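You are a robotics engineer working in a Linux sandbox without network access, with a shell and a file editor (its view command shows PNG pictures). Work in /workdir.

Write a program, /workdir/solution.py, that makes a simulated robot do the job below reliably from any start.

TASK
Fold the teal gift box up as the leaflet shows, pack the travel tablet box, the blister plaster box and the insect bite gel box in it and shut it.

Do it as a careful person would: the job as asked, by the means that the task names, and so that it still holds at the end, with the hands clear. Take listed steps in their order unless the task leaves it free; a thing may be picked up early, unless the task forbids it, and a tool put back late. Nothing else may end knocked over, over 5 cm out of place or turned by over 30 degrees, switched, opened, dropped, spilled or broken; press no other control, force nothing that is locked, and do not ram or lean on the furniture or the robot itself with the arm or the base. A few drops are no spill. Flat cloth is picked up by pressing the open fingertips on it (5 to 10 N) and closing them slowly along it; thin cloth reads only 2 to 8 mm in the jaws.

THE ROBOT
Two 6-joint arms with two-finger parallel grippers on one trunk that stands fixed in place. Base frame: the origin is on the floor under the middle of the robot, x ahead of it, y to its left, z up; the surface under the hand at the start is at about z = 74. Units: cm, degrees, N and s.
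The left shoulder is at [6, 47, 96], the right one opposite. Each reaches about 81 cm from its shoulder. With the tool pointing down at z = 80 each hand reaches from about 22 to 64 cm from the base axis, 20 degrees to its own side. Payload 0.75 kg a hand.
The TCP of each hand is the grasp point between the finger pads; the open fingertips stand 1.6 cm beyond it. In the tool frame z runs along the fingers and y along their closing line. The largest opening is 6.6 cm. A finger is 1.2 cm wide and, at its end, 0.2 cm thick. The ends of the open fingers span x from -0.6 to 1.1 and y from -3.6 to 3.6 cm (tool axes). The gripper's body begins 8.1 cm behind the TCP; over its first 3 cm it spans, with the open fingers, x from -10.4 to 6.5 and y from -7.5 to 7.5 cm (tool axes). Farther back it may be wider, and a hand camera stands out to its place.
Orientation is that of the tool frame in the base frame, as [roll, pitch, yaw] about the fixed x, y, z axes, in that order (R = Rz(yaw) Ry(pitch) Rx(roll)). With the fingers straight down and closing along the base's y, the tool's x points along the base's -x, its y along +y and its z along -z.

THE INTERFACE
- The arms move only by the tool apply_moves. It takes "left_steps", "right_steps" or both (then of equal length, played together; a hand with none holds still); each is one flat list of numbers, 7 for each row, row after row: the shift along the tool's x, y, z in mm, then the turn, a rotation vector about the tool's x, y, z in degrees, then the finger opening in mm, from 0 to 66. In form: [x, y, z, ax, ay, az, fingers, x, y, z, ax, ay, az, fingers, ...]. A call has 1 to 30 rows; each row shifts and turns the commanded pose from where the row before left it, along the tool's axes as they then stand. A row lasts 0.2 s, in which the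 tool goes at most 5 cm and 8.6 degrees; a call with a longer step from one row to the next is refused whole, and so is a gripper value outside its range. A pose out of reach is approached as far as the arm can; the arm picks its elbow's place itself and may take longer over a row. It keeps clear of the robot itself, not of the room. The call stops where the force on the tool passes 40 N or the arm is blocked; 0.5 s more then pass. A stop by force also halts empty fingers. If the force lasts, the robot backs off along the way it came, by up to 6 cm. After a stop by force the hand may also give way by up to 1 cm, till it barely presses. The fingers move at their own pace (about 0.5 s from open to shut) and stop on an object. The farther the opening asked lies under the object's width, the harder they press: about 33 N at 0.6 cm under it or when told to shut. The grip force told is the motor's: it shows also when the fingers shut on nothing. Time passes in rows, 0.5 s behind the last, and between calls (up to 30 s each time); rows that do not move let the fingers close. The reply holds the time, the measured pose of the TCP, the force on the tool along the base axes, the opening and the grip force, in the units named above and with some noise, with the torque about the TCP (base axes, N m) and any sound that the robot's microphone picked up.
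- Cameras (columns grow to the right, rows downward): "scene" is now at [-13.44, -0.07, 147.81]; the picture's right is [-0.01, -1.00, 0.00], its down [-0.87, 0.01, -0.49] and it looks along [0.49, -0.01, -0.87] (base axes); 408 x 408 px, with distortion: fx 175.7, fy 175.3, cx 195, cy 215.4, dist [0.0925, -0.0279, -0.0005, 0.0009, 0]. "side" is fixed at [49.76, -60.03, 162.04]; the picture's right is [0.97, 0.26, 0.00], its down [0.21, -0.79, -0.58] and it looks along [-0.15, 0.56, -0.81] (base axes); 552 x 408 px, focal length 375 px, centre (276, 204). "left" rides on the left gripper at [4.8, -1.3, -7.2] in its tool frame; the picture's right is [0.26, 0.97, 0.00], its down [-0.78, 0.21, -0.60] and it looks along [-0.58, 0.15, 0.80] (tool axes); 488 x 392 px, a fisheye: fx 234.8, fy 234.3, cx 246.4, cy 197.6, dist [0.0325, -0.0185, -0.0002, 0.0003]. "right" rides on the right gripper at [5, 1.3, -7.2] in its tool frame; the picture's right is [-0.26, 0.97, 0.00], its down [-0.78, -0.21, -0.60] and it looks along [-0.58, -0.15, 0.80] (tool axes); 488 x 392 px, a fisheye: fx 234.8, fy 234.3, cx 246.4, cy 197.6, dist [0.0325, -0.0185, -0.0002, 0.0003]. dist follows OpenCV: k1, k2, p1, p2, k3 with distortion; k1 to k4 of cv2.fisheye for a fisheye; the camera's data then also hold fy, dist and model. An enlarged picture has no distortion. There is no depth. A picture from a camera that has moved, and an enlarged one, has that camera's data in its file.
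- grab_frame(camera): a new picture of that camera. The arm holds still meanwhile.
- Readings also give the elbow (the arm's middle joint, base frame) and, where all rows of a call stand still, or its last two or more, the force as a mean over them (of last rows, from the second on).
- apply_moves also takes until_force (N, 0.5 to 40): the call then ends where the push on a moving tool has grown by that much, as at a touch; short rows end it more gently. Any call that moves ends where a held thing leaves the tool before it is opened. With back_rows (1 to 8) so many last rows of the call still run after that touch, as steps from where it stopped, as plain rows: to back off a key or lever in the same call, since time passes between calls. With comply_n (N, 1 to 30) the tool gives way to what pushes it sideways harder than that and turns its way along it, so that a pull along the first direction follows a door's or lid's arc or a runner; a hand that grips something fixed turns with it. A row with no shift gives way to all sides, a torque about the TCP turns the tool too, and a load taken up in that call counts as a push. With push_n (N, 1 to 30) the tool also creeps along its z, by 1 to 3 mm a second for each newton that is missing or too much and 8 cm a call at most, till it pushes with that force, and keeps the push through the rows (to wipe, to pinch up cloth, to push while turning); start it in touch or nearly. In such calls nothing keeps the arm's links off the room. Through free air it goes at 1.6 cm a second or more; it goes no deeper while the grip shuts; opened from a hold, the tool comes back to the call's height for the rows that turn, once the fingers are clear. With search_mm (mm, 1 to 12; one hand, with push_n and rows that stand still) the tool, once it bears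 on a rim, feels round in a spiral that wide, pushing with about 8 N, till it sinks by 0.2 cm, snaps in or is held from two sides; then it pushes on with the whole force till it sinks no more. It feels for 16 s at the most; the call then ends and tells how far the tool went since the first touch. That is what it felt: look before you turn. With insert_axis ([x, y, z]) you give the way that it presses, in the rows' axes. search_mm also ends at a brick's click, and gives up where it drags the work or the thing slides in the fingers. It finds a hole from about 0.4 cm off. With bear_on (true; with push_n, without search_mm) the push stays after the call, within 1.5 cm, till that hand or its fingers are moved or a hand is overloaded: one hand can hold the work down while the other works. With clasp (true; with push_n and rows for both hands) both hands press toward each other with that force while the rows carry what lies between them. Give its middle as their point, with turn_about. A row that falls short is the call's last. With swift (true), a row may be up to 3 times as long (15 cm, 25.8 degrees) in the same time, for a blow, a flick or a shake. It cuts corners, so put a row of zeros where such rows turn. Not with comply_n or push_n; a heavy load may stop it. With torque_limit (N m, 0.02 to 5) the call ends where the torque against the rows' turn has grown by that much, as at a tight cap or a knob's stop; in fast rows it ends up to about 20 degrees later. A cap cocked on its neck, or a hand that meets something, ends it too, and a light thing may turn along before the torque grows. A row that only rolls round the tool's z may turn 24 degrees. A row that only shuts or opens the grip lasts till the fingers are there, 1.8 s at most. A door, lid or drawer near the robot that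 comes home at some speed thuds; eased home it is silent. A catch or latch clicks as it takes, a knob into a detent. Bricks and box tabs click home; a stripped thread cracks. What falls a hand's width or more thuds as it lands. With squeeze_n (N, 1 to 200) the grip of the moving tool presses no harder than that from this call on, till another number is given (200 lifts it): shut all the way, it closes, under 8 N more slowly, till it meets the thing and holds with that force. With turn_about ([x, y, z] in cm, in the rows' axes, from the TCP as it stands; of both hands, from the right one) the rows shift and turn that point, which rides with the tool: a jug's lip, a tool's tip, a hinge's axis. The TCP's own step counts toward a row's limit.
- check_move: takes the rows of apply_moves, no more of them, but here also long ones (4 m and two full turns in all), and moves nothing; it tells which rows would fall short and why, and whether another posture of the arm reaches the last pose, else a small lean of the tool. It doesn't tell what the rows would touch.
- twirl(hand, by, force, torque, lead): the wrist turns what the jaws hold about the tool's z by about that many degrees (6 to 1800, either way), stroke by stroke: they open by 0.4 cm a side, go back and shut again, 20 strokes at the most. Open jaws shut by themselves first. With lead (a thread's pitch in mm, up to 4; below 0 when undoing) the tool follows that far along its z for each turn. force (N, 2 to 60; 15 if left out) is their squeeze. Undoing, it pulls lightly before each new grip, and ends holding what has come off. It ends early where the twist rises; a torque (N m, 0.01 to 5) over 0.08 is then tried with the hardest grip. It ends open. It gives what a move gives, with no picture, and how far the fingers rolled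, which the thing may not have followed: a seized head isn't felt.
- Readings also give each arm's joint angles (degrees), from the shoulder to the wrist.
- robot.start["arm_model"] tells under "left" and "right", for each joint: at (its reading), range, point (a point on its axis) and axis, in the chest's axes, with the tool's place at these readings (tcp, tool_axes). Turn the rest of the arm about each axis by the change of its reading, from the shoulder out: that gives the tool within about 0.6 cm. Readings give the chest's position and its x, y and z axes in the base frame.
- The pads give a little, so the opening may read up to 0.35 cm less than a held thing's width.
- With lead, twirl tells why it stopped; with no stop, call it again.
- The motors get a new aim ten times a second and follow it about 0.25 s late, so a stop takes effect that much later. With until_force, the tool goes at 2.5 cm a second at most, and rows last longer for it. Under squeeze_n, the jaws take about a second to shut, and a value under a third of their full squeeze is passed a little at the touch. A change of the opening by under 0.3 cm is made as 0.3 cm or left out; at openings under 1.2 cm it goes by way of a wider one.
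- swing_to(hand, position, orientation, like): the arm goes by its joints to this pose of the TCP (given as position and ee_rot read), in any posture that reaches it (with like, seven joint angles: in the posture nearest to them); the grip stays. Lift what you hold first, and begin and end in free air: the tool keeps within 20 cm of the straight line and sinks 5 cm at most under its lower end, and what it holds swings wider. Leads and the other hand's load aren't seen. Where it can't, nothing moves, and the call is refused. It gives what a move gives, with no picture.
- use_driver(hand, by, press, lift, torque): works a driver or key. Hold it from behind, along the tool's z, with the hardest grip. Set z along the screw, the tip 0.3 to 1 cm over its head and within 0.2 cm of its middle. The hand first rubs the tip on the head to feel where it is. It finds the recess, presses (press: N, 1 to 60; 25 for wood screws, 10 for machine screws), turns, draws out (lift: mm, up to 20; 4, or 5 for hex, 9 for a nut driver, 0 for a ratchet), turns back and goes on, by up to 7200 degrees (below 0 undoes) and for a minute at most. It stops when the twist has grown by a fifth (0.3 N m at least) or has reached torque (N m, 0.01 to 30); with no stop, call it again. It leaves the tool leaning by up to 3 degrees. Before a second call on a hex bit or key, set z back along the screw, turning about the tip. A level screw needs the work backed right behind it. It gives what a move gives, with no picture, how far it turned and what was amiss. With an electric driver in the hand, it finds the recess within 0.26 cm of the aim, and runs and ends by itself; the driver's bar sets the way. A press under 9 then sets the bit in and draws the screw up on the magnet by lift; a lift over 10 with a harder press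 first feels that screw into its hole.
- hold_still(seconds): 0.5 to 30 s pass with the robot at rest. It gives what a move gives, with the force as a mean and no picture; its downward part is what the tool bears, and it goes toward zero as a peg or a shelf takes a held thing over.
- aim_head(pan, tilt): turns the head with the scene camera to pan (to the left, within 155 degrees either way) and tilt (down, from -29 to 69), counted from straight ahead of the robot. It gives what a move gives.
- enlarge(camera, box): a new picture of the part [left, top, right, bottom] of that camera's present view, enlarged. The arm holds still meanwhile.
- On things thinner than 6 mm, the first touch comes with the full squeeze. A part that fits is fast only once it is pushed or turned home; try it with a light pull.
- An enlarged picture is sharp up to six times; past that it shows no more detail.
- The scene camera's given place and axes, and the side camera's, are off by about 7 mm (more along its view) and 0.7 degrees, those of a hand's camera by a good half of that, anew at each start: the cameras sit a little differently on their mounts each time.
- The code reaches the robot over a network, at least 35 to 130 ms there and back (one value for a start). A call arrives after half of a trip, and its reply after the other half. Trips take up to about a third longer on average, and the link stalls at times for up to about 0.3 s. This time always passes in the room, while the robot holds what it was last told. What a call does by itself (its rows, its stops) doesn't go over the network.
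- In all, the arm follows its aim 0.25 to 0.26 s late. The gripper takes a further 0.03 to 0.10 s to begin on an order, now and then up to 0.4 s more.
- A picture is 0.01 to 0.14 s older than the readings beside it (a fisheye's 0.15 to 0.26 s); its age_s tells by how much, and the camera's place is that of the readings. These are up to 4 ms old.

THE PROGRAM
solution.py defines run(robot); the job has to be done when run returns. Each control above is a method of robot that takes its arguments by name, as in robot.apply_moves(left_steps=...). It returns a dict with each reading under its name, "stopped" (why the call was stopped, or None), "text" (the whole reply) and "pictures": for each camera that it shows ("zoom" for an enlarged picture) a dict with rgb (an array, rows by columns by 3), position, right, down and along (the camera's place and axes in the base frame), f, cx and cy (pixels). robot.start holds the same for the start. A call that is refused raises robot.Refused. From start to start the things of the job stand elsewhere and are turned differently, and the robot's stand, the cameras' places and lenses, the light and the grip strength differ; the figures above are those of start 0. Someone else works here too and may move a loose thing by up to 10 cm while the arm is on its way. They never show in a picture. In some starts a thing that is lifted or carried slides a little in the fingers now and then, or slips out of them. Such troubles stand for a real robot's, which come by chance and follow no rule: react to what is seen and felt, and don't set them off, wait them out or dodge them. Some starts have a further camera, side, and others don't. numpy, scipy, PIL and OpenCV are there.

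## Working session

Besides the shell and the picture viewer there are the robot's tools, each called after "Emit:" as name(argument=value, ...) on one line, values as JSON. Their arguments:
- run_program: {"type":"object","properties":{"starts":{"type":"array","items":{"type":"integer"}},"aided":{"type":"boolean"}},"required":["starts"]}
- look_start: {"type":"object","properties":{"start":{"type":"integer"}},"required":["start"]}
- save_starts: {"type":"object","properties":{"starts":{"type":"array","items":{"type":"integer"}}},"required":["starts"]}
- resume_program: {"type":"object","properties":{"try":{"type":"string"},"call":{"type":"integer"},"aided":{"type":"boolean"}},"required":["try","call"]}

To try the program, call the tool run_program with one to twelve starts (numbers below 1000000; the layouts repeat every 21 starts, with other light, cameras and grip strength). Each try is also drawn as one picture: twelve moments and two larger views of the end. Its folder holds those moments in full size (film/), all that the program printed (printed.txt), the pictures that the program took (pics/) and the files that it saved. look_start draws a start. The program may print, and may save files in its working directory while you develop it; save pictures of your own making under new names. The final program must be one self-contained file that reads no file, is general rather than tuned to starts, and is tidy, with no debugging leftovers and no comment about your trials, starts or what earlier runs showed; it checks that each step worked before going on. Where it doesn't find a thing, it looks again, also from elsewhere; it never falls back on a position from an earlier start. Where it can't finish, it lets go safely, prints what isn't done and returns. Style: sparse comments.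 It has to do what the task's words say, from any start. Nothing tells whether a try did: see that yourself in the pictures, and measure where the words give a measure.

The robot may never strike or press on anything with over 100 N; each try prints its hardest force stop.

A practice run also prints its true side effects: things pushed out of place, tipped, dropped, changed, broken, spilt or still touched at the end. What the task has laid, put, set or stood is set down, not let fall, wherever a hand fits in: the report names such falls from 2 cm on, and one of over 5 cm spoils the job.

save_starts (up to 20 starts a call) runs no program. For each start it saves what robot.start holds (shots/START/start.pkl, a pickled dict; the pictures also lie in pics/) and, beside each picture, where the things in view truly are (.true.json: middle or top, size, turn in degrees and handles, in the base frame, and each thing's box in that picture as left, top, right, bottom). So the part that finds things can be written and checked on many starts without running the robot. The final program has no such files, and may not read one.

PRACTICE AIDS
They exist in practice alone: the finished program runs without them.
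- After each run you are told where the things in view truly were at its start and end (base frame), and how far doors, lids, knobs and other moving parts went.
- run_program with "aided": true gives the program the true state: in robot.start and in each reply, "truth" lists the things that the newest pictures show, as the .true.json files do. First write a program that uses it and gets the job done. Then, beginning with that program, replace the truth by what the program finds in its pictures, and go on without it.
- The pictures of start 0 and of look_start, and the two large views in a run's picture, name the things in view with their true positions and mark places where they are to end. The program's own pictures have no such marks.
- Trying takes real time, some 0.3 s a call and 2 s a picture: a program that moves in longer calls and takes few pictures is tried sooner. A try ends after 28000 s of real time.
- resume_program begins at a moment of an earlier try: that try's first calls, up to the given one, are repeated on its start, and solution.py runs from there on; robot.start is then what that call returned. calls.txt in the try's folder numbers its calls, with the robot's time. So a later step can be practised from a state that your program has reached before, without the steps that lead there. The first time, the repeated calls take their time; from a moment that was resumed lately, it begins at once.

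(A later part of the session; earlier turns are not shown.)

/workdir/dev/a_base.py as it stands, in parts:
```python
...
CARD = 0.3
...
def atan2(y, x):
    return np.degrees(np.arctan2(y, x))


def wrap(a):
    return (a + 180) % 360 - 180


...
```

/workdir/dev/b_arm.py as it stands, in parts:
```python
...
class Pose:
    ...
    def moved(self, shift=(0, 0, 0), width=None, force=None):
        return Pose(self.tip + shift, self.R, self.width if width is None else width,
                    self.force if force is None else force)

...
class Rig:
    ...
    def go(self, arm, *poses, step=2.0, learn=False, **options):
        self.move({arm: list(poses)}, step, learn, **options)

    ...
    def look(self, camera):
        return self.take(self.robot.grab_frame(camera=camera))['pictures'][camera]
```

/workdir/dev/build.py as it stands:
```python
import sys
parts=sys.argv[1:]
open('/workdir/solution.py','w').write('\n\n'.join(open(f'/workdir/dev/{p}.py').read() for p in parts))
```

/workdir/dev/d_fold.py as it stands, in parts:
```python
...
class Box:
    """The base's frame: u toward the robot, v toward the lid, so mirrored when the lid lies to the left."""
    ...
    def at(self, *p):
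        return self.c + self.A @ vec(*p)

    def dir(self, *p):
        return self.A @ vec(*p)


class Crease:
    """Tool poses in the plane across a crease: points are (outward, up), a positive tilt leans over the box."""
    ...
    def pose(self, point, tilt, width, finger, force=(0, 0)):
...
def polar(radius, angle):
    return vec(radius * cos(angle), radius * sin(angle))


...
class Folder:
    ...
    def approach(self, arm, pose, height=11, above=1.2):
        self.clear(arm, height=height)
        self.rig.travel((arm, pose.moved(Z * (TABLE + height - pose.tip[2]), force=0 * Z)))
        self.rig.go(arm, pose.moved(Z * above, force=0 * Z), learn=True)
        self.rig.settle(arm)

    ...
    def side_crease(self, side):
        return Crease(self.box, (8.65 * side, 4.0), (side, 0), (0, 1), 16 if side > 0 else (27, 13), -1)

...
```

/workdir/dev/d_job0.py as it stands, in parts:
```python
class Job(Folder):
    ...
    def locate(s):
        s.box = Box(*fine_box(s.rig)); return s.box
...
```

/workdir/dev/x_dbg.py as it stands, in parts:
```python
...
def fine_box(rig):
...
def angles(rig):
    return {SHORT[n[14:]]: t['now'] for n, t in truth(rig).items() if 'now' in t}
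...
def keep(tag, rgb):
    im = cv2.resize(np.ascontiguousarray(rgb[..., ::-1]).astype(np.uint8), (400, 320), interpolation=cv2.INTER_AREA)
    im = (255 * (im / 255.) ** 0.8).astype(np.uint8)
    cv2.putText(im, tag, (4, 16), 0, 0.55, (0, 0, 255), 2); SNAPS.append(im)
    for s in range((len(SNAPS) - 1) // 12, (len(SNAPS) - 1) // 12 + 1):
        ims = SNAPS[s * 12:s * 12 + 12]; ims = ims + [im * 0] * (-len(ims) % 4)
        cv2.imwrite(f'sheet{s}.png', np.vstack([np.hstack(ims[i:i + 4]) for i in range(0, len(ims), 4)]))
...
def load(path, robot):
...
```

Emit:
run_program(starts=[3,7], aided=true)

```text
start 3: the program ran to its end; ended at 254 s after 111 calls; force stops 0; side effects: travel box is still touched; picture: runs/022_start3/film.png
truly, at the start (base frame, cm): teal gift box middle [49.6, 5.2, 74.1], turned 169.0 degrees; travel tablet box middle [47.6, 35.7, 74.9], turned 79.0 degrees; teal gift box inside top [49.5, 5.0, 74.3], turned 169.0 degrees; blister plaster box middle [66.0, 35.6, 74.8], turned -155.0 degrees; insect bite gel box middle [61.5, -34.4, 75.0], turned -118.0 degrees; teal gift box inner wall middle [52.6, 20.4, 74.1], turned to 0.0 degrees (shut 90.0, open 0.0); teal gift box right front ear middle [40.7, 17.4, 74.1], turned to -0.0 degrees (shut 90.0, open 0.0); teal gift box wall top middle [52.0, 17.8, 74.1], turned to -0.0 degrees (shut 90.0, open 0.0); teal gift box front wall middle [51.5, 15.1, 74.1], turned to -0.0 degrees (shut 90.0, open 0.0); teal gift box right back ear middle [36.8, -2.5, 74.1], turned to 0.0 degrees (shut 90.0, open 0.0); teal gift box right lid wing middle [35.9, -12.4, 74.1], turned to 0.0 degrees (shut 90.0, open 0.0); teal gift box right side middle [38.7, 7.3, 74.1], turned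 to 0.0 degrees (shut 90.0, open 0.0); teal gift box lid middle [45.8, -14.1, 74.1], turned to 0.0 degrees (shut 90.0, open 0.0); teal gift box back wall middle [47.6, -4.7, 74.1], turned to -0.0 degrees (shut 90.0, open 0.0); teal gift box left front ear middle [62.4, 13.1, 74.1], turned to -0.0 degrees (shut 90.0, open 0.0); teal gift box lid flap middle [44.0, -23.0, 74.1], turned to 0.0 degrees (shut 90.0, open 0.0)
truly, at the end (base frame, cm): teal gift box middle [43.3, 2.6, 74.1], turned 172.0 degrees; travel tablet box middle [47.6, 35.7, 74.9], turned 79.0 degrees; teal gift box inside top [43.3, 2.4, 74.3], turned 172.0 degrees; blister plaster box middle [66.0, 35.6, 74.8], turned -155.0 degrees; insect bite gel box middle [61.5, -34.4, 75.0], turned -118.0 degrees; teal gift box back wall middle [42.0, -7.4, 74.2], turned to 0.0 degrees (shut 90.0, open 0.0); teal gift box left back ear middle [49.9, -6.2, 77.6], turned to 78.8 degrees (shut 90.0, open 0.0); teal gift box left side middle [53.2, 1.3, 76.2], turned to 57.0 degrees (shut 90.0, open 0.0); teal gift box right back ear middle [31.0, -5.9, 74.2], turned to 0.0 degrees (shut 90.0, open 0.0); teal gift box right side middle [32.4, 4.0, 74.2], turned to 1.0 degrees (shut 90.0, open 0.0); teal gift box front wall middle [44.7, 12.6, 74.2], turned to 0.0 degrees (shut 90.0, open 0.0); teal gift box wall top middle [45.0, 15.3, 74.2], turned to 0.0 degrees (shut 90.0, open 0.0); teal gift box right front ear middle [33.7, 14.2, 74.2], turned to 0.0 degrees (shut 90.0, open 0.0); teal gift box left front ear middle [51.9, 9.4, 77.7], turned to 78.3 degrees (shut 90.0, open 0.0); teal gift box inner wall middle [45.4, 17.9, 74.2], turned to -0.0 degrees (shut 90.0, open 0.0); teal gift box lid middle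 [40.7, -16.9, 74.2], turned to -0.0 degrees (shut 90.0, open 0.0)
truly, parts that move: teal gift box inner wall turns from 90 (shut) to 0 (open) degrees: 0 at the start, 0 to 0 on the way, -0 at the end; teal gift box right front ear turns from 90 (shut) to 0 (open) degrees: -0 at the start, -0 to -0 on the way, 0 at the end; teal gift box wall top turns from 90 (shut) to 0 (open) degrees: -0 at the start, -0 to -0 on the way, 0 at the end; teal gift box front wall turns from 90 (shut) to 0 (open) degrees: -0 at the start, -0 to -0 on the way, 0 at the end; teal gift box right back ear turns from 90 (shut) to 0 (open) degrees: 0 at the start, 0 to 0 on the way, 0 at the end; teal gift box right lid wing turns from 90 (shut) to 0 (open) degrees: 0 at the start, 0 to 0.1 on the way, 0.1 at the end; teal gift box right side turns from 90 (shut) to 0 (open) degrees: 0 at the start, 0 to 1 on the way, 1 at the end; teal gift box lid turns from 90 (shut) to 0 (open) degrees: 0 at the start, 0 to 0 on the way, -0 at the end
[-0.05  0.47 -0.63 -0.01  0.99  1.45  0.18 -0.05  0.15  0.02  0.07  0.02  0.04 -0.01 -0.19 -0.17  0.18  0.   -0.32 -0.06] [0.26 0.17 0.07 0.27 0.23 0.31] 6 12
[ 0.35  0.63 -1.   -1.3   1.45  0.27 -0.    0.32  0.05 -0.17 -0.09  0.02  0.05 -0.06  0.53  0.07 -0.72  0.21 -0.14  0.14] [0.16 0.25 0.07 0.31 0.16 0.33] 6 12
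CHECKPOINT calibrated call 28
before   (49.6, 5.2, 74.1, 169.0, 0)  
dragged  (44.8, -4.8, 74.2, 175.0, 0)  
CHECKPOINT dragged call 35
held     (44.8, -4.8, 74.1, 175.0, 0)  lerr=[ 0.06  0.07 -0.19] F=[-2.  0. 18.] w=0.0
CHECKPOINT held call 39
prised   (44.7, -4.8, 74.1, 174.0, 0) LS=1 rerr=[-0.62 -0.37 -0.46] F=[ 5.  6. 11.] w=2.76
rest     (44.6, -4.8, 74.1, 174.0, 0) LS=2 
pushed   (44.4, -5.0, 74.1, 173.0, 0) LS=134 rerr=[ 0.22 -0.22  0.33] F=[15.  7.  1.] w=6.01
rest     (44.4, -5.0, 74.1, 173.0, 0) LS=85 
prised   (44.3, -5.0, 74.1, 172.0, 0) LS=67 rerr=[ 0.45 -0.39 -0.45] F=[-3. -3. 13.] w=2.73
rest     (44.3, -5.0, 74.1, 172.0, 0) LS=67 
pushed   (44.4, -4.9, 74.1, 173.0, 0) LS=67 RS=1 rerr=[ 0.04 -0.37 -0.22] F=[-11.  -9.   3.] w=5.98
rest     (44.4, -4.9, 74.1, 173.0, 0) LS=67 RS=1 
CHECKPOINT sides call 69
ear      (44.4, -4.9, 74.1, 173.0, 0) LS=57 RS=1 lbe=148 rerr=[-0.1  -0.1  -0.04] F=[-16. -10.   3.] w=3.07
rest     (44.4, -4.9, 74.1, 173.0, 0) LS=57 RS=1 lbe=93 
ear      (44.4, -4.9, 74.1, 173.0, 0) LS=57 RS=1 lbe=79 rerr=[-0.06 -0.14  0.02] F=[ 8.  5. -6.] w=3.07
rest     (44.4, -4.9, 74.1, 173.0, 0) LS=57 RS=1 lbe=79 
parked   (44.4, -4.9, 74.2, 173.0, 0) lbe=79 
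CHECKPOINT backears call 88
slid     (43.3, 2.5, 74.1, 172.0, 0) LS=57 RS=1 lbe=79 rerr=[ 0.04 -0.31 -0.11] F=[-2. -5. 20.] w=0.0
ear      (43.3, 2.6, 74.1, 172.0, 0) LS=57 RS=1 lbe=79 lfe=148 lerr=[-0.1   0.12 -0.14] F=[-17.  13.   2.] w=2.98
rest     (43.3, 2.6, 74.1, 172.0, 0) LS=57 RS=1 lbe=79 lfe=94 
ear      (43.3, 2.6, 74.1, 172.0, 0) LS=57 RS=1 lbe=79 lfe=78 lerr=[0.17 0.05 0.18] F=[ 12. -10.  -7.] w=2.98
rest     (43.3, 2.6, 74.1, 172.0, 0) LS=57 RS=1 lbe=79 lfe=78 
CHECKPOINT ears call 111

start 7: the program ran to its end; ended at 254 s after 109 calls; force stops 0; side effects: travel box is still touched; picture: runs/022_start7/film.png
truly, at the start (base frame, cm): teal gift box middle [47.1, -2.2, 74.1], turned 172.0 degrees; travel tablet box middle [47.0, 28.6, 74.9], turned 33.0 degrees; teal gift box inside top [47.1, -2.4, 74.3], turned 172.0 degrees; blister plaster box middle [63.7, 27.2, 74.8], turned 64.0 degrees; insect bite gel box middle [69.9, -42.5, 75.0], turned 100.0 degrees; teal gift box right lid wing middle [34.4, -20.5, 74.1], turned to 0.0 degrees (shut 90.0, open 0.0); teal gift box lid middle [44.4, -21.6, 74.1], turned to -0.0 degrees (shut 90.0, open 0.0); teal gift box right back ear middle [34.8, -10.6, 74.1], turned to 0.0 degrees (shut 90.0, open 0.0); teal gift box back wall middle [45.7, -12.2, 74.1], turned to -0.0 degrees (shut 90.0, open 0.0); teal gift box lid flap middle [43.1, -30.6, 74.1], turned to 0.0 degrees (shut 90.0, open 0.0); teal gift box left lid wing middle [54.2, -23.4, 74.1], turned to 0.0 degrees (shut 90.0, open 0.0); teal gift box right side middle [36.2, -0.6, 74.1], turned to -0.0 degrees (shut 90.0, open 0.0); teal gift box left back ear middle [56.7, -13.7, 74.1], turned to 0.0 degrees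 (shut 90.0, open 0.0); teal gift box right front ear middle [37.7, 9.5, 74.1], turned to -0.0 degrees (shut 90.0, open 0.0); teal gift box left side middle [58.1, -3.8, 74.1], turned to 0.0 degrees (shut 90.0, open 0.0); teal gift box wall top middle [49.0, 10.5, 74.1], turned to -0.0 degrees (shut 90.0, open 0.0)
truly, at the end (base frame, cm): teal gift box middle [43.5, 2.5, 74.1], turned 174.0 degrees; travel tablet box middle [47.0, 28.6, 74.9], turned 33.0 degrees; teal gift box inside top [43.5, 2.3, 74.3], turned 174.0 degrees; blister plaster box middle [63.7, 27.2, 74.8], turned 64.0 degrees; insect bite gel box middle [69.9, -42.5, 75.0], turned 100.0 degrees; teal gift box back wall middle [42.4, -7.5, 74.2], turned to 0.0 degrees (shut 90.0, open 0.0); teal gift box left side middle [54.5, 1.2, 74.2], turned to 2.3 degrees (shut 90.0, open 0.0); teal gift box left back ear middle [53.4, -8.7, 74.2], turned to 0.0 degrees (shut 90.0, open 0.0); teal gift box right side middle [32.5, 3.7, 74.3], turned to 2.4 degrees (shut 90.0, open 0.0); teal gift box right back ear middle [31.4, -6.2, 74.3], turned to -0.0 degrees (shut 90.0, open 0.0); teal gift box front wall middle [44.7, 12.5, 74.2], turned to 0.0 degrees (shut 90.0, open 0.0); teal gift box wall top middle [45.0, 15.2, 74.2], turned to 0.1 degrees (shut 90.0, open 0.0); teal gift box right front ear middle [33.7, 13.9, 74.3], turned to 0.0 degrees (shut 90.0, open 0.0); teal gift box inner wall middle [45.3, 17.9, 74.2], turned to -0.0 degrees (shut 90.0, open 0.0); teal gift box lid middle [41.3, -17.0, 74.2], turned to -0.0 degrees (shut 90.0, open 0.0); teal gift box left lid wing middle [51.2, -18.5, 74.2], turned to 0.0 degrees (shut 90.0, open 0.0)
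truly, parts that move: teal gift box right lid wing turns from 90 (shut) to 0 (open) degrees: 0 at the start, 0 to 0 on the way, 0 at the end; teal gift box lid turns from 90 (shut) to 0 (open) degrees: -0 at the start, -0 to -0 on the way, -0 at the end; teal gift box right back ear turns from 90 (shut) to 0 (open) degrees: 0 at the start, 0 to 0 on the way, -0 at the end; teal gift box back wall turns from 90 (shut) to 0 (open) degrees: -0 at the start, -0 to -0 on the way, 0 at the end; teal gift box lid flap turns from 90 (shut) to 0 (open) degrees: 0 at the start, 0 to 0 on the way, 0 at the end; teal gift box left lid wing turns from 90 (shut) to 0 (open) degrees: 0 at the start, 0 to 0 on the way, 0 at the end; teal gift box right side turns from 90 (shut) to 0 (open) degrees: -0 at the start, -0 to 2.4 on the way, 2.4 at the end; teal gift box left back ear turns from 90 (shut) to 0 (open) degrees: 0 at the start, 0 to 0 on the way, 0 at the end
[ 0.31  0.28 -0.24 -0.62 -0.86  0.87 -0.06 -0.04  0.22 -0.05  0.13  0.04  0.02 -0.03  0.2   0.15 -0.18 -0.   -0.38  0.07] [0.21 0.08 0.08 0.21 0.19 0.29] 6 11
[-0.86  0.41 -0.42  1.81  2.06 -6.69  0.48  0.12  0.06 -0.14 -0.11  0.01  0.02 -0.07 -0.6   0.08  0.39 -0.02 -0.39  0.03] [0.18 0.25 0.02 0.28 0.21 0.24] 6 12
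CHECKPOINT calibrated call 28
before   (47.1, -2.2, 74.1, 172.0, 0)  
dragged  (44.1, -5.9, 74.2, 177.0, 0)  
CHECKPOINT dragged call 35
held     (44.1, -6.0, 74.1, 177.0, 0)  lerr=[ 0.07  0.04 -0.07] F=[-7.  4. 16.] w=0.0
CHECKPOINT held call 40
prised   (43.9, -5.9, 74.1, 175.0, 0)  rerr=[-0.46 -0.37 -0.46] F=[8. 9. 8.] w=2.93
rest     (43.9, -5.9, 74.1, 175.0, 0) LS=2 
pushed   (43.8, -6.0, 74.1, 174.0, 0) LS=2 rerr=[-0.66 -0.27 -1.05] F=[14.  9. -7.] w=6.03
rest     (43.8, -6.0, 74.1, 174.0, 0) LS=2 
prised   (43.8, -6.0, 74.1, 174.0, 0) LS=2 rerr=[ 0.42 -0.24 -0.5 ] F=[-5. -5. 13.] w=2.73
rest     (43.8, -6.0, 74.1, 174.0, 0) LS=2 RS=1 
pushed   (44.0, -5.9, 74.1, 175.0, 0) LS=2 RS=2 rerr=[ 0.04 -0.26 -0.39] F=[-11. -10.   3.] w=5.97
rest     (44.0, -5.9, 74.1, 175.0, 0) LS=2 RS=2 
CHECKPOINT sides call 67
ear      (44.0, -5.9, 74.1, 175.0, 0) LS=2 RS=2 rerr=[-0.    0.12  0.01] F=[-16. -10.   2.] w=3.07
rest     (44.0, -5.9, 74.1, 175.0, 0) LS=2 RS=2 
ear      (44.0, -5.9, 74.1, 175.0, 0) LS=2 RS=2 rerr=[ 0.08  0.03 -0.03] F=[11. 10. -6.] w=3.07
rest     (44.0, -5.9, 74.1, 175.0, 0) LS=2 RS=2 
parked   (44.0, -5.9, 74.2, 175.0, 0) RS=2 
CHECKPOINT backears call 88
slid     (43.5, 2.4, 74.1, 173.0, 0) LS=2 RS=2 rerr=[ 0.06 -0.34 -0.21] F=[-10. -14.  23.] w=0.0
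ear      (43.5, 2.4, 74.1, 173.0, 0) LS=2 RS=2 lerr=[-0.2  -0.12 -0.13] F=[-18.  13.   3.] w=2.9
rest     (43.5, 2.5, 74.1, 173.0, 0) LS=2 RS=2 
ear      (43.5, 2.5, 74.1, 173.0, 0) LS=2 RS=2 lerr=[0.05 0.11 0.08] F=[ 9. -7. -7.] w=2.9
rest     (43.5, 2.5, 74.1, 173.0, 0) LS=2 RS=2 
CHECKPOINT ears call 109
```

```bash
cd /workdir && ls runs/022_start3 runs/022_start7 && sed -n 36,62p runs/022_start7/calls.txt | cut -c1-220; for r in 015 016; do echo == $r; awk '/^def run/,0' runs/${r}_start2/solution.py; tail -n 16 runs/${r}_start2/printed.txt; done
```

```text
runs/022_start3:
backears.pkl
calibrated.pkl
calls.txt
dragged.pkl
ears.pkl
film
film.png
held.pkl
pics
printed.txt
sides.pkl
solution.py

runs/022_start7:
backears.pkl
calibrated.pkl
calls.txt
dragged.pkl
ears.pkl
film
film.png
held.pkl
pics
printed.txt
sides.pkl
solution.py
36 68.9 s apply_moves
37 73.4 s apply_moves
38 75.4 s apply_moves
39 76.3 s apply_moves
40 79.0 s apply_moves
41 80.3 s apply_moves
42 84.9 s apply_moves
43 86.9 s apply_moves
44 89.4 s apply_moves
45 90.6 s apply_moves
46 96.1 s apply_moves
47 102.1 s apply_moves
48 104.1 s apply_moves
49 107.1 s apply_moves
50 109.2 s apply_moves
51 114.3 s apply_moves
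52 116.5 s apply_moves
53 118.5 s apply_moves
54 121.8 s apply_moves
55 123.8 s apply_moves
56 124.7 s apply_moves
57 125.7 s apply_moves
58 126.6 s apply_moves
59 129.1 s apply_moves
60 130.3 s apply_moves
61 131.5 s apply_moves
62 137.5 s apply_moves
== 015
def run(robot):
    job = load('014_start2/closed', robot)
    rig, box, F, B = job.rig, job.box, job.front, job.back
    def straddle(I, O, f=0, v=0.0, lean=20):
        I, O = vec(8.65 + I[0], v, I[1]), vec(8.65 + O[0], v, O[1])
        y = unit(O - I); z = np.cross(y, Y) * -1
        z = z * np.sign(-z[2]); z = z * cos(lean) - Y * sin(lean)
        p = box.pose((I + O) / 2 + Z * 0.5 * sin(lean), z, (0, -1, 0), np.linalg.norm(O - I) - 0.14)
        return p.moved(force=-f * Z)
    def where():
        p = B.pose(); c, yaw = true_box(rig); y = p.R[:, 1] * np.sign(p.R[:, 1] @ box.dir(1, 0, 0)) * (p.width / 2 + 0.07)
        low = Z * 0.5 * abs(p.R[2, 0])
        return ' '.join(str((box.A.T @ (p.tip - low + s * y - c) - vec(8.65, 0, 0))[[0, 2]]) for s in (-1, 1)) + f' w={p.width} g={rig.last[B.name + "_gripper_force"]}'
    arc = lambda a, d: straddle((-d, 0.2), (4.8 * cos(a), 4.8 * sin(a)), 22).moved(width=3.0)
    rig.go(B, arc(0, 1.0).moved(width=B.aim.width), step=0.3); say(rig, 'press ' + where(), B)
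    rig.go(B, arc(0, 1.0), step=0.3, squeeze_n=13); say(rig, 'squeeze ' + where(), B)
    for a, d in ((6, 0.9), (12, 0.9), (20, 0.9), (30, 0.9), (40, 0.9), (48, 0.9), (55, 0.9)):
        rig.go(B, arc(a, d), step=0.3); say(rig, f'arc {a} ' + where(), B)
        if a in (12, 40): keep(str(a), rig.look(B.name)['rgb'])
    rig.go(B, B.aim.moved(width=6.6)); rig.go(B, B.aim.moved(4 * Z, force=0 * Z)); say(rig, 'rest')
    save('lifted', job)
  File "<frozen runpy>", line 203, in _run_module_as_main
  File "<frozen runpy>", line 88, in _run_code
  File "solution.py", line 535, in run
    rig.go(B, arc(a, d), step=0.3); say(rig, f'arc {a} ' + where(), B)
    ~~~~~~^^^^^^^^^^^^^^^^^^^^^^^^
  File "solution.py", line 255, in go
    self.move({arm: list(poses)}, step, learn, **options)
    ~~~~~~~~~^^^^^^^^^^^^^^^^^^^^^^^^^^^^^^^^^^^^^^^^^^^^
  File "solution.py", line 240, in move
    plans = {arm: arm.commands(run) for arm, run in runs.items()}
                  ~~~~~~~~~~~~^^^^^
  File "solution.py", line 175, in commands
    raise Failed('a pose is out of reach of the %s arm' % self.name)
<run_path>.Failed: a pose is out of reach of the right arm
== 016
def run(robot):
    job = load('014_start2/closed', robot)
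    rig, box, F, B = job.rig, job.box, job.front, job.back
    def jaw(I, t, w, f=0, v=0.0, lean=20):
        y = vec(cos(t), 0, sin(t)); z = vec(sin(t), 0, -cos(t)) * cos(lean) - Y * sin(lean)
        return box.pose(vec(8.65 + I[0], v, I[1]) + y * (w / 2 + 0.07) + Z * 0.5 * sin(lean), z, (0, -1, 0), w).moved(force=-f * Z)
    def where():
        p = B.pose(); c, yaw = true_box(rig); y = p.R[:, 1] * np.sign(p.R[:, 1] @ box.dir(1, 0, 0)) * (p.width / 2 + 0.07)
        low = Z * 0.5 * abs(p.R[2, 0])
        return ' '.join(str((box.A.T @ (p.tip - low + s * y - c) - vec(8.65, 0, 0))[[0, 2]]) for s in (-1, 1)) + f' w={p.width} g={rig.last[B.name + "_gripper_force"]}'
    S = lambda tag: say(rig, tag + ' ' + where(), B, only=['RS'])
    rig.go(B, jaw((-1, 0.2), -2, 5.7, 22), step=0.3); S('press')
    rig.go(B, jaw((-1, 0.2), -2, 5.7, 22).moved(width=3), step=0.3, squeeze_n=13); S('squeeze')
    rig.go(B, *[jaw((-d, 0.2), t, 4.7 + d, 22).moved(width=3) for t, d in ((10, 0.8), (20, 0.3), (30, 0.2), (40, 0.1))], step=0.6); S('rolled')
    rig.go(B, B.aim.moved(width=6.6)); rig.go(B, jaw((-1, 0.8), 20, 6.6), jaw((-1, 0.6), -2, 6.6)); S('rest')
    save('lifted', job)
    for n in range(4):
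        a = angles(rig)['RS']; w = 4.8 * cos(a) + 0.3
        rig.go(B, jaw((-0.6, 0.2), -2, 6.0), jaw((-0.6, 0.2), -2, 6.0, 22), step=0.5)
        rig.go(B, jaw((-0.4, 0.2), -2, w, 22), step=0.5); S('touch')
        rig.go(B, B.aim.moved(width=0), B.aim.moved(width=0), squeeze_n=22); S('squeeze')
        for t in (15, 30, 40):
            rig.go(B, jaw((-0.2, 0.2), t, B.width, 22).moved(width=0), step=0.6); S(f'roll {t}')
        rig.go(B, jaw((-0.3, 0.2), 0, B.width, 10).moved(width=0), step=1); S('unroll')
        rig.go(B, jaw((-1, 0.6), -2, 6.6)); S('rest')
unroll [1.24 0.93] [4.31 0.9 ] w=2.93 g=18.8 ([46.8, -2.8, 74.1], -176.0, 0) RS=26 rerr=[-0.23  0.28  0.72] F=[ 4.  6. 10.]
rest [-0.18  0.47] [6.55 0.27] w=6.6 g=0.1 ([46.8, -2.8, 74.2], -176.0, 0) RS=24 rerr=[-0.1  -0.06 -0.12] F=[ 8.  8. -7.]
touch [0.07 0.35] [4.87 0.15] w=4.66 g=0.0 ([46.5, -2.9, 74.2], -176.0, 0) RS=19 rerr=[-0.07  0.02  0.14] F=[-3. -3. 21.]
squeeze [-0.    0.34] [4.38 0.16] w=4.25 g=19.2 ([46.3, -3.0, 74.2], -177.0, 0) RS=19 rerr=[0.   0.01 0.13] F=[-3. -5. 23.]
roll 15 [0.02 0.47] [4.11 1.52] w=4.08 g=17.3 ([46.3, -3.0, 74.1], -177.0, 0) RS=36 rerr=[ 0.05 -0.06  0.22] F=[-9. -8. 19.]
roll 30 [-0.04  0.51] [3.59 2.51] w=4.01 g=17.7 ([46.3, -3.0, 74.1], -177.0, 0) RS=52 rerr=[ 0.06 -0.12  0.24] F=[-11. -10.  21.]
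roll 40 [-0.08  0.57] [3.06 3.13] w=3.91 g=17.1 ([46.3, -2.9, 74.1], -177.0, 0) RS=63 rerr=[ 0.13 -0.21  0.28] F=[-17. -15.  22.]
unroll [1.08 0.99] [4.1  0.96] w=2.88 g=19.3 ([46.8, -2.4, 74.1], -175.0, 0) RS=29 rerr=[-0.14  0.25  0.78] F=[ 3.  6. 12.]
rest [-0.21  0.56] [6.53 0.36] w=6.6 g=0.0 ([46.8, -2.3, 74.2], -175.0, 0) RS=28 rerr=[-0.01 -0.04 -0.02] F=[11. 11. -7.]
touch [0.15 0.39] [4.78 0.2 ] w=4.49 g=0.1 ([46.4, -2.5, 74.2], -176.0, 0) RS=18 rerr=[-0.15 -0.13  0.18] F=[ -9. -10.  22.]
squeeze [0.17 0.36] [4.51 0.19] w=4.2 g=19.7 ([46.3, -2.6, 74.2], -176.0, 0) RS=18 rerr=[-0.14 -0.14  0.16] F=[-5. -7. 23.]
roll 15 [0.04 0.42] [4.2  1.47] w=4.15 g=18.1 ([46.3, -2.6, 74.1], -176.0, 0) RS=35 rerr=[ 0.04 -0.16  0.18] F=[-10. -10.  20.]
roll 30 [-0.02  0.5 ] [3.67 2.55] w=4.08 g=18.7 ([46.3, -2.5, 74.1], -176.0, 0) RS=51 rerr=[ 0.11 -0.2   0.24] F=[-12. -12.  21.]
roll 40 [-0.07  0.53] [3.14 3.16] w=4.01 g=17.5 ([46.3, -2.5, 74.1], -176.0, 0) RS=62 rerr=[ 0.18 -0.28  0.26] F=[-15. -14.  23.]
unroll [1.12 0.87] [4.24 0.86] w=2.98 g=17.9 ([46.8, -2.0, 74.1], -175.0, 0) RS=28 rerr=[-0.12  0.23  0.67] F=[ 1.  1. 10.]
rest [-0.17  0.48] [6.57 0.24] w=6.6 g=0.2 ([46.8, -2.0, 74.2], -175.0, 0) RS=27 rerr=[-0.01 -0.03 -0.12] F=[10. 10. -8.]
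```

View /workdir/runs/022_start3/film.png

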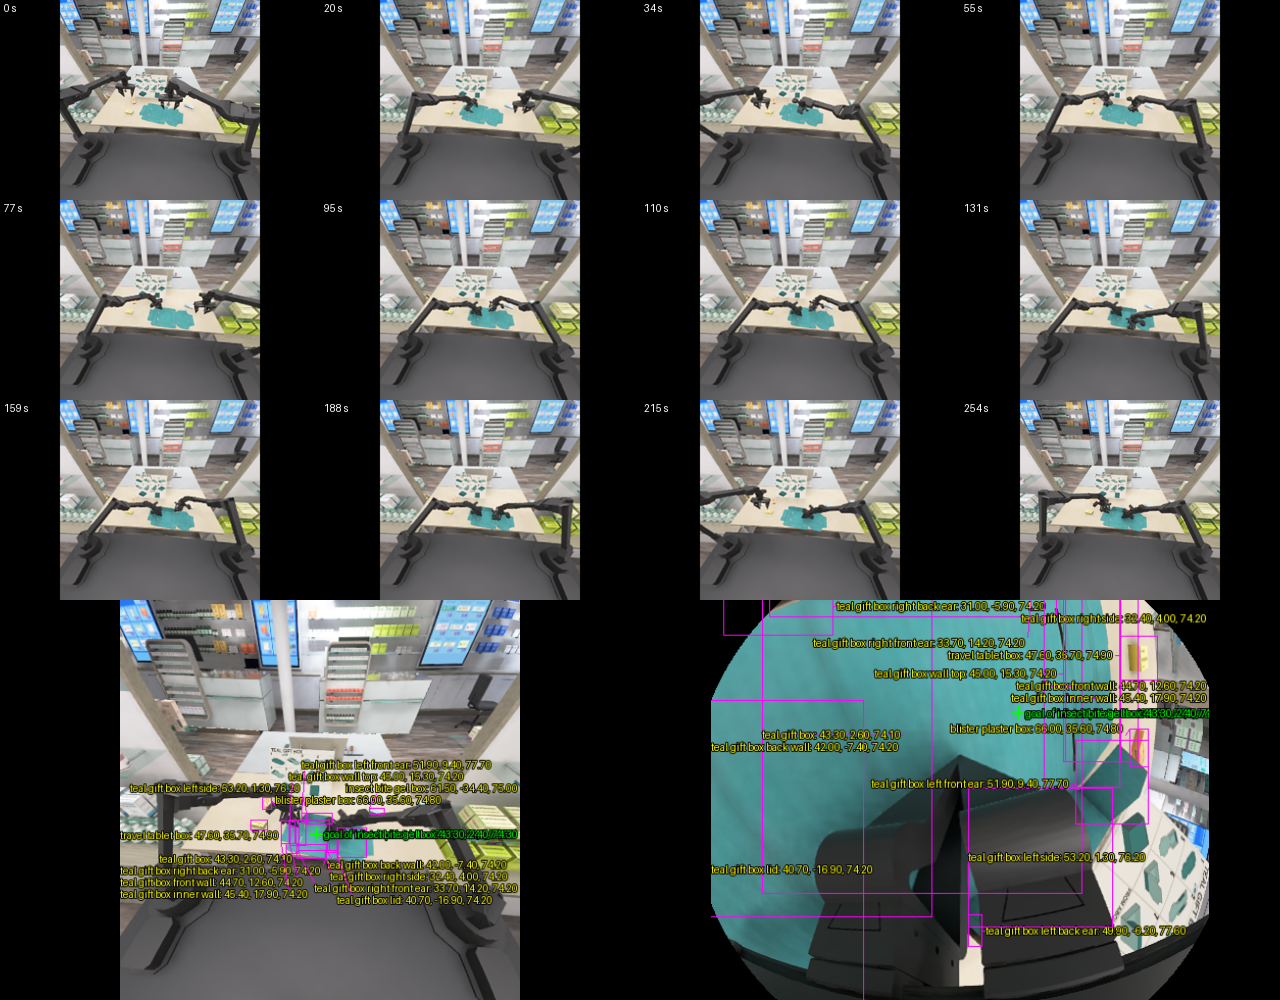

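```bash
cd /workdir && cat >> dev/x_dbg.py <<'EOF'
def tips(job, arm, origin, out):
    b = Box(*fine_box(job.rig)); p = arm.pose(); o = b.dir(*out, 0); y = p.R[:, 1] * np.sign(p.R[:, 1] @ o) * (p.width / 2 + 0.07)
    low = p.R[:, 0] * 0.49 * -np.sign(p.R[2, 0]); r = []
    for s in (-1, 1):
        q = p.tip + low + s * y - b.at(*origin, 0); r.append(f'({q @ o:.2f},{q[2]:.2f})')
    return ' '.join(r) + f' w={p.width} g={job.rig.last[arm.name + "_gripper_force"]} F={arm.force.round()}'
EOF
cat > dev/e2.py <<'EOF'
def run(robot):
    job = load('022_start7/held', robot); rig = job.rig; F, B = job.front, job.back
    for side in (1, -1):
        job.locate(); crease = job.side_crease(side); length = 4.8; arm = B
        S = lambda t: print(f'{t:8s}', tips(job, B, (8.65 * side, 0), (side, 0)), {k: v for k, v in angles(rig).items() if k in ('LS', 'RS')}, job.box.c - fine_box(rig)[0])
        width = 6.6; inset = 0.82
        down = crease.pose((-inset, CARD - 0.05), -2.5, width, -1)
        job.approach(arm, down); S('above')
        rig.go(arm, down, step=0.4); S('down')
        rig.go(arm, down.moved(force=-8 * Z), step=0.4); S('8N')
        rig.go(arm, down.moved(force=-22 * Z), step=0.4); S('22N')
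        keep('22N', rig.look(B.name)['rgb'])
        tight = crease.pose((-inset, CARD - 0.05), -2.5, length + inset - 0.1, -1, (0, -22))
        rig.go(arm, tight, step=0.2); S('tight')
        keep('tight', rig.look(B.name)['rgb'])
        rig.go(arm, tight.moved(width=length - 2), step=0.3, squeeze_n=13); S('squeeze')
        keep('squeeze', rig.look(B.name)['rgb'])
        for t, d in ((3, 0.8), (8, 0.75), (14, 0.5), (22, 0.15), (33, 0.15)):
            rig.go(arm, crease.pose((-d, CARD - 0.05), t, length + d - 0.3, -1, (0, -22)).moved(width=length - 2), step=0.6); S(f'roll{t}')
        keep('rolled', rig.look(B.name)['rgb'])
        loose = crease.pose((-0.3, CARD), 33, length + 0.6, -1, (0, -6))
        rig.go(arm, loose, loose.moved(Z, force=0 * Z), step=0.4, squeeze_n=200); S('loose')
EOF
python3 dev/build.py a_base b_arm c_see x_dbg d_fold d_job0 e2
```

```text
(no output)
```

Emit:
resume_program(try="022_start7", call=40, aided=true)

```text
start 7: the program ran to its end; ended at 135 s after 42 calls; force stops 0; side effects: travel box is still touched; picture: runs/023_start7/film.png
truly, at the start (base frame, cm): teal gift box middle [47.1, -2.2, 74.1], turned 172.0 degrees; travel tablet box middle [47.0, 28.6, 74.9], turned 33.0 degrees; teal gift box inside top [47.1, -2.4, 74.3], turned 172.0 degrees; blister plaster box middle [63.7, 27.2, 74.8], turned 64.0 degrees; insect bite gel box middle [69.9, -42.5, 75.0], turned 100.0 degrees; teal gift box right lid wing middle [34.4, -20.5, 74.1], turned to 0.0 degrees (shut 90.0, open 0.0); teal gift box lid middle [44.4, -21.6, 74.1], turned to -0.0 degrees (shut 90.0, open 0.0); teal gift box right back ear middle [34.8, -10.6, 74.1], turned to 0.0 degrees (shut 90.0, open 0.0); teal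 gift box back wall middle [45.7, -12.2, 74.1], turned to -0.0 degrees (shut 90.0, open 0.0); teal gift box lid flap middle [43.1, -30.6, 74.1], turned to 0.0 degrees (shut 90.0, open 0.0); teal gift box left lid wing middle [54.2, -23.4, 74.1], turned to 0.0 degrees (shut 90.0, open 0.0); teal gift box right side middle [36.2, -0.6, 74.1], turned to -0.0 degrees (shut 90.0, open 0.0); teal gift box left back ear middle [56.7, -13.7, 74.1], turned to 0.0 degrees (shut 90.0, open 0.0); teal gift box right front ear middle [37.7, 9.5, 74.1], turned to -0.0 degrees (shut 90.0, open 0.0); teal gift box left side middle [58.1, -3.8, 74.1], turned to 0.0 degrees (shut 90.0, open 0.0); teal gift box wall top middle [49.0, 10.5, 74.1], turned to -0.0 degrees (shut 90.0, open 0.0)
truly, at the end (base frame, cm): teal gift box middle [43.9, -5.9, 74.1], turned 175.0 degrees; travel tablet box middle [47.0, 28.6, 74.9], turned 33.0 degrees; teal gift box inside top [43.9, -6.1, 74.3], turned 175.0 degrees; blister plaster box middle [63.7, 27.2, 74.8], turned 64.0 degrees; insect bite gel box middle [69.9, -42.5, 75.0], turned 100.0 degrees; teal gift box left back ear middle [54.1, -16.8, 74.2], turned to 0.0 degrees (shut 90.0, open 0.0); teal gift box left side middle [55.0, -6.8, 74.2], turned to 1.7 degrees (shut 90.0, open 0.0); teal gift box front wall middle [44.8, 4.1, 74.2], turned to 0.0 degrees (shut 90.0, open 0.0); teal gift box wall top middle [45.0, 6.8, 74.2], turned to 0.1 degrees (shut 90.0, open 0.0); teal gift box back wall middle [43.1, -16.0, 74.2], turned to 0.0 degrees (shut 90.0, open 0.0); teal gift box inner wall middle [45.2, 9.5, 74.2], turned to -0.0 degrees (shut 90.0, open 0.0); teal gift box right side middle [32.9, -5.0, 74.2], turned to 0.0 degrees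 (shut 90.0, open 0.0); teal gift box left front ear middle [55.8, 3.4, 74.2], turned to 0.0 degrees (shut 90.0, open 0.0); teal gift box right front ear middle [33.8, 5.2, 74.2], turned to 0.1 degrees (shut 90.0, open 0.0); teal gift box left lid wing middle [52.3, -26.6, 74.2], turned to 0.0 degrees (shut 90.0, open 0.0); teal gift box right back ear middle [32.1, -15.0, 74.1], turned to 0.0 degrees (shut 90.0, open 0.0)
truly, parts that move: teal gift box right lid wing turns from 90 (shut) to 0 (open) degrees: 0 at the start, 0 to 0 on the way, 0 at the end; teal gift box lid turns from 90 (shut) to 0 (open) degrees: -0 at the start, -0 to -0 on the way, -0 at the end; teal gift box right back ear turns from 90 (shut) to 0 (open) degrees: 0 at the start, 0 to 0 on the way, 0 at the end; teal gift box back wall turns from 90 (shut) to 0 (open) degrees: -0 at the start, -0 to -0 on the way, 0 at the end; teal gift box lid flap turns from 90 (shut) to 0 (open) degrees: 0 at the start, 0 to 0 on the way, 0 at the end; teal gift box left lid wing turns from 90 (shut) to 0 (open) degrees: 0 at the start, 0 to 0 on the way, 0 at the end; teal gift box right side turns from 90 (shut) to 0 (open) degrees: -0 at the start, -0.1 to 10.8 on the way, 0 at the end; teal gift box left back ear turns from 90 (shut) to 0 (open) degrees: 0 at the start, 0 to 0 on the way, 0 at the end
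above    (-0.80,1.34) (5.75,1.09) w=6.41 g=0.0 F=[ 9. 10. -7.] {'RS': 0.0, 'LS': 0.0} [ 0.   -0.03  0.  ]
down     (-0.85,0.35) (5.69,0.05) w=6.41 g=0.0 F=[ -6. -10.   6.] {'RS': 0.0, 'LS': 0.0} [ 0.   -0.03  0.  ]
8N       (-0.82,0.31) (5.72,-0.04) w=6.41 g=0.4 F=[ 6.  8. -0.] {'RS': 0.0, 'LS': 0.0} [ 0.   -0.03  0.  ]
22N      (-0.79,0.28) (5.78,-0.08) w=6.44 g=1.8 F=[-0. -1. 13.] {'RS': 0.0, 'LS': 0.0} [ 0.   -0.03  0.  ]
tight    (-0.69,0.24) (4.98,-0.01) w=5.54 g=0.3 F=[-7. -6. 18.] {'RS': 0.0, 'LS': 0.0} [ 0.   -0.03  0.  ]
squeeze  (-0.48,0.24) (4.71,0.01) w=5.05 g=10.7 F=[ 1.  2. 16.] {'RS': 0.1, 'LS': 0.0} [ 0.   -0.05  0.  ]
roll3    (-0.11,0.25) (4.69,0.51) w=4.67 g=12.3 F=[-10.  -9.  21.] {'RS': 5.9, 'LS': 0.0} [ 0.   -0.05  0.  ]
roll8    (-0.09,0.26) (4.61,0.92) w=4.61 g=10.5 F=[-9. -6. 18.] {'RS': 10.8, 'LS': 0.0} [ 0.   -0.05  0.  ]
roll14   (0.29,0.29) (3.27,1.01) w=2.93 g=0.3 F=[-1. -2. 12.] {'RS': -0.1, 'LS': 0.0} [ 0.   -0.05  0.  ]
roll22   (0.37,0.30) (3.21,1.40) w=2.9 g=0.2 F=[-5. -5. 11.] {'RS': -0.1, 'LS': 0.0} [ 0.   -0.05  0.  ]
roll33   (0.40,0.32) (2.95,1.92) w=2.87 g=0.1 F=[-7. -5. 11.] {'RS': -0.1, 'LS': 0.0} [ 0.   -0.04  0.  ]
loose    (0.09,1.01) (4.71,4.10) w=5.42 g=0.0 F=[ 7.  6. -7.] {'RS': -0.1, 'LS': 0.0} [ 0.   -0.05  0.  ]
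above    (-0.88,1.53) (5.86,1.22) w=6.61 g=0.1 F=[ 6.  4. -5.] {'LS': 0.0, 'RS': -0.1} [0. 0. 0.]
down     (-0.70,0.37) (6.04,0.08) w=6.61 g=0.0 F=[-17.  -9.   5.] {'LS': 0.0, 'RS': -0.1} [0. 0. 0.]
8N       (-0.72,0.33) (5.99,0.06) w=6.58 g=0.1 F=[22. 12.  1.] {'LS': 0.0, 'RS': -0.1} [0. 0. 0.]
22N      (-0.77,0.29) (5.98,0.02) w=6.61 g=0.0 F=[-1. -1. 17.] {'LS': 0.0, 'RS': -0.1} [0. 0. 0.]
tight    (-0.64,0.27) (4.98,0.04) w=5.48 g=0.0 F=[23. 12. 10.] {'LS': 0.0, 'RS': -0.1} [0. 0. 0.]
squeeze  (-0.38,0.25) (4.95,0.02) w=5.19 g=11.3 F=[ 4.  1. 16.] {'LS': 0.1, 'RS': -0.1} [0. 0. 0.]
roll3    (0.07,0.28) (4.87,0.55) w=4.67 g=9.7 F=[24. 12.  9.] {'LS': 6.3, 'RS': 0.0} [0.18 0.01 0.  ]
roll8    (0.15,0.28) (4.86,0.91) w=4.61 g=11.5 F=[23. 11.  8.] {'LS': 10.1, 'RS': 0.0} [0.25 0.01 0.  ]
roll14   (0.17,0.27) (4.73,1.37) w=4.55 g=11.0 F=[12.  5. 11.] {'LS': 15.7, 'RS': 0.0} [0.25 0.01 0.  ]
roll22   (0.24,0.21) (2.97,1.24) w=2.78 g=0.0 F=[ 7.  5. 14.] {'LS': 0.6, 'RS': 0.0} [0.22 0.02 0.  ]
roll33   (0.27,0.20) (2.68,1.70) w=2.7 g=0.0 F=[7. 9. 9.] {'LS': 0.6, 'RS': 0.0} [ 0.2  -0.01  0.  ]
loose    (-0.02,1.13) (4.60,4.07) w=5.34 g=0.0 F=[11.  8. -8.] {'LS': 1.7, 'RS': 0.0} [ 0.2 -0.   0. ]
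```

```bash
cd /workdir && cat > dev/e2.py <<'EOF'
def run(robot):
    job = load('022_start7/held', robot); rig = job.rig; F, B = job.front, job.back
    def trial(name, origin, out, along, lean, cam, length, squeeze, inward, inset=1.4, down_n=22):
        job.locate(); crease = Crease(job.box, origin, out, along, lean, cam); arm = B; print('--', name, squeeze, inward, inset, down_n)
        S = lambda t: print(f'{t:8s}', tips(job, B, origin, out), angles(rig).get(name), job.box.c - fine_box(rig)[0], round(wrap(job.box.yaw - fine_box(rig)[1]), 1))
        width = min(6.6, length + inset + 0.5)
        down = crease.pose((-inset, CARD - 0.05), -2.5, width, -1)
        job.approach(arm, down)
        def at(a, f):
            span = polar(length, a) + [inset, -0.25]
            return crease.pose((-inset, CARD - 0.05), atan2(span[1], span[0]), np.linalg.norm(span) - 0.3, -1, (-f, -down_n))
        rig.go(arm, down, down.moved(force=-down_n * Z), step=0.5); S('pressed')
        rig.go(arm, at(0, 0), step=0.3); S('tight')
        rig.go(arm, at(0, inward).moved(width=length - 2), step=0.3, squeeze_n=squeeze); S('squeeze')
        for a in (12, 24, 38):
            rig.go(arm, at(a, inward).moved(width=length - 2), step=1.0); S(f'roll{a}')
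        loose = at(38, 0).moved(width=6.6, force=-6 * Z)
        rig.go(arm, loose, loose.moved(Z, force=0 * Z), step=0.5, squeeze_n=200); S('loose')
    trial('RS', (8.65, 4), (1, 0), (0, 1), 16, -1, 4.8, 20, 8)
    trial('LS', (-8.65, 4), (-1, 0), (0, 1), (27, 13), -1, 4.8, 20, 3)
    trial('rw', (8.2, 21), (1, 0), (0, 1), 4, -1, 4.1, 16, 3, 1.9)
    trial('lw', (-8.2, 21), (-1, 0), (0, 1), (10, 4), -1, 4.1, 24, 3, 1.9)
EOF
python3 dev/build.py a_base b_arm c_see x_dbg d_fold d_job0 e2
```

```text
(no output)
```

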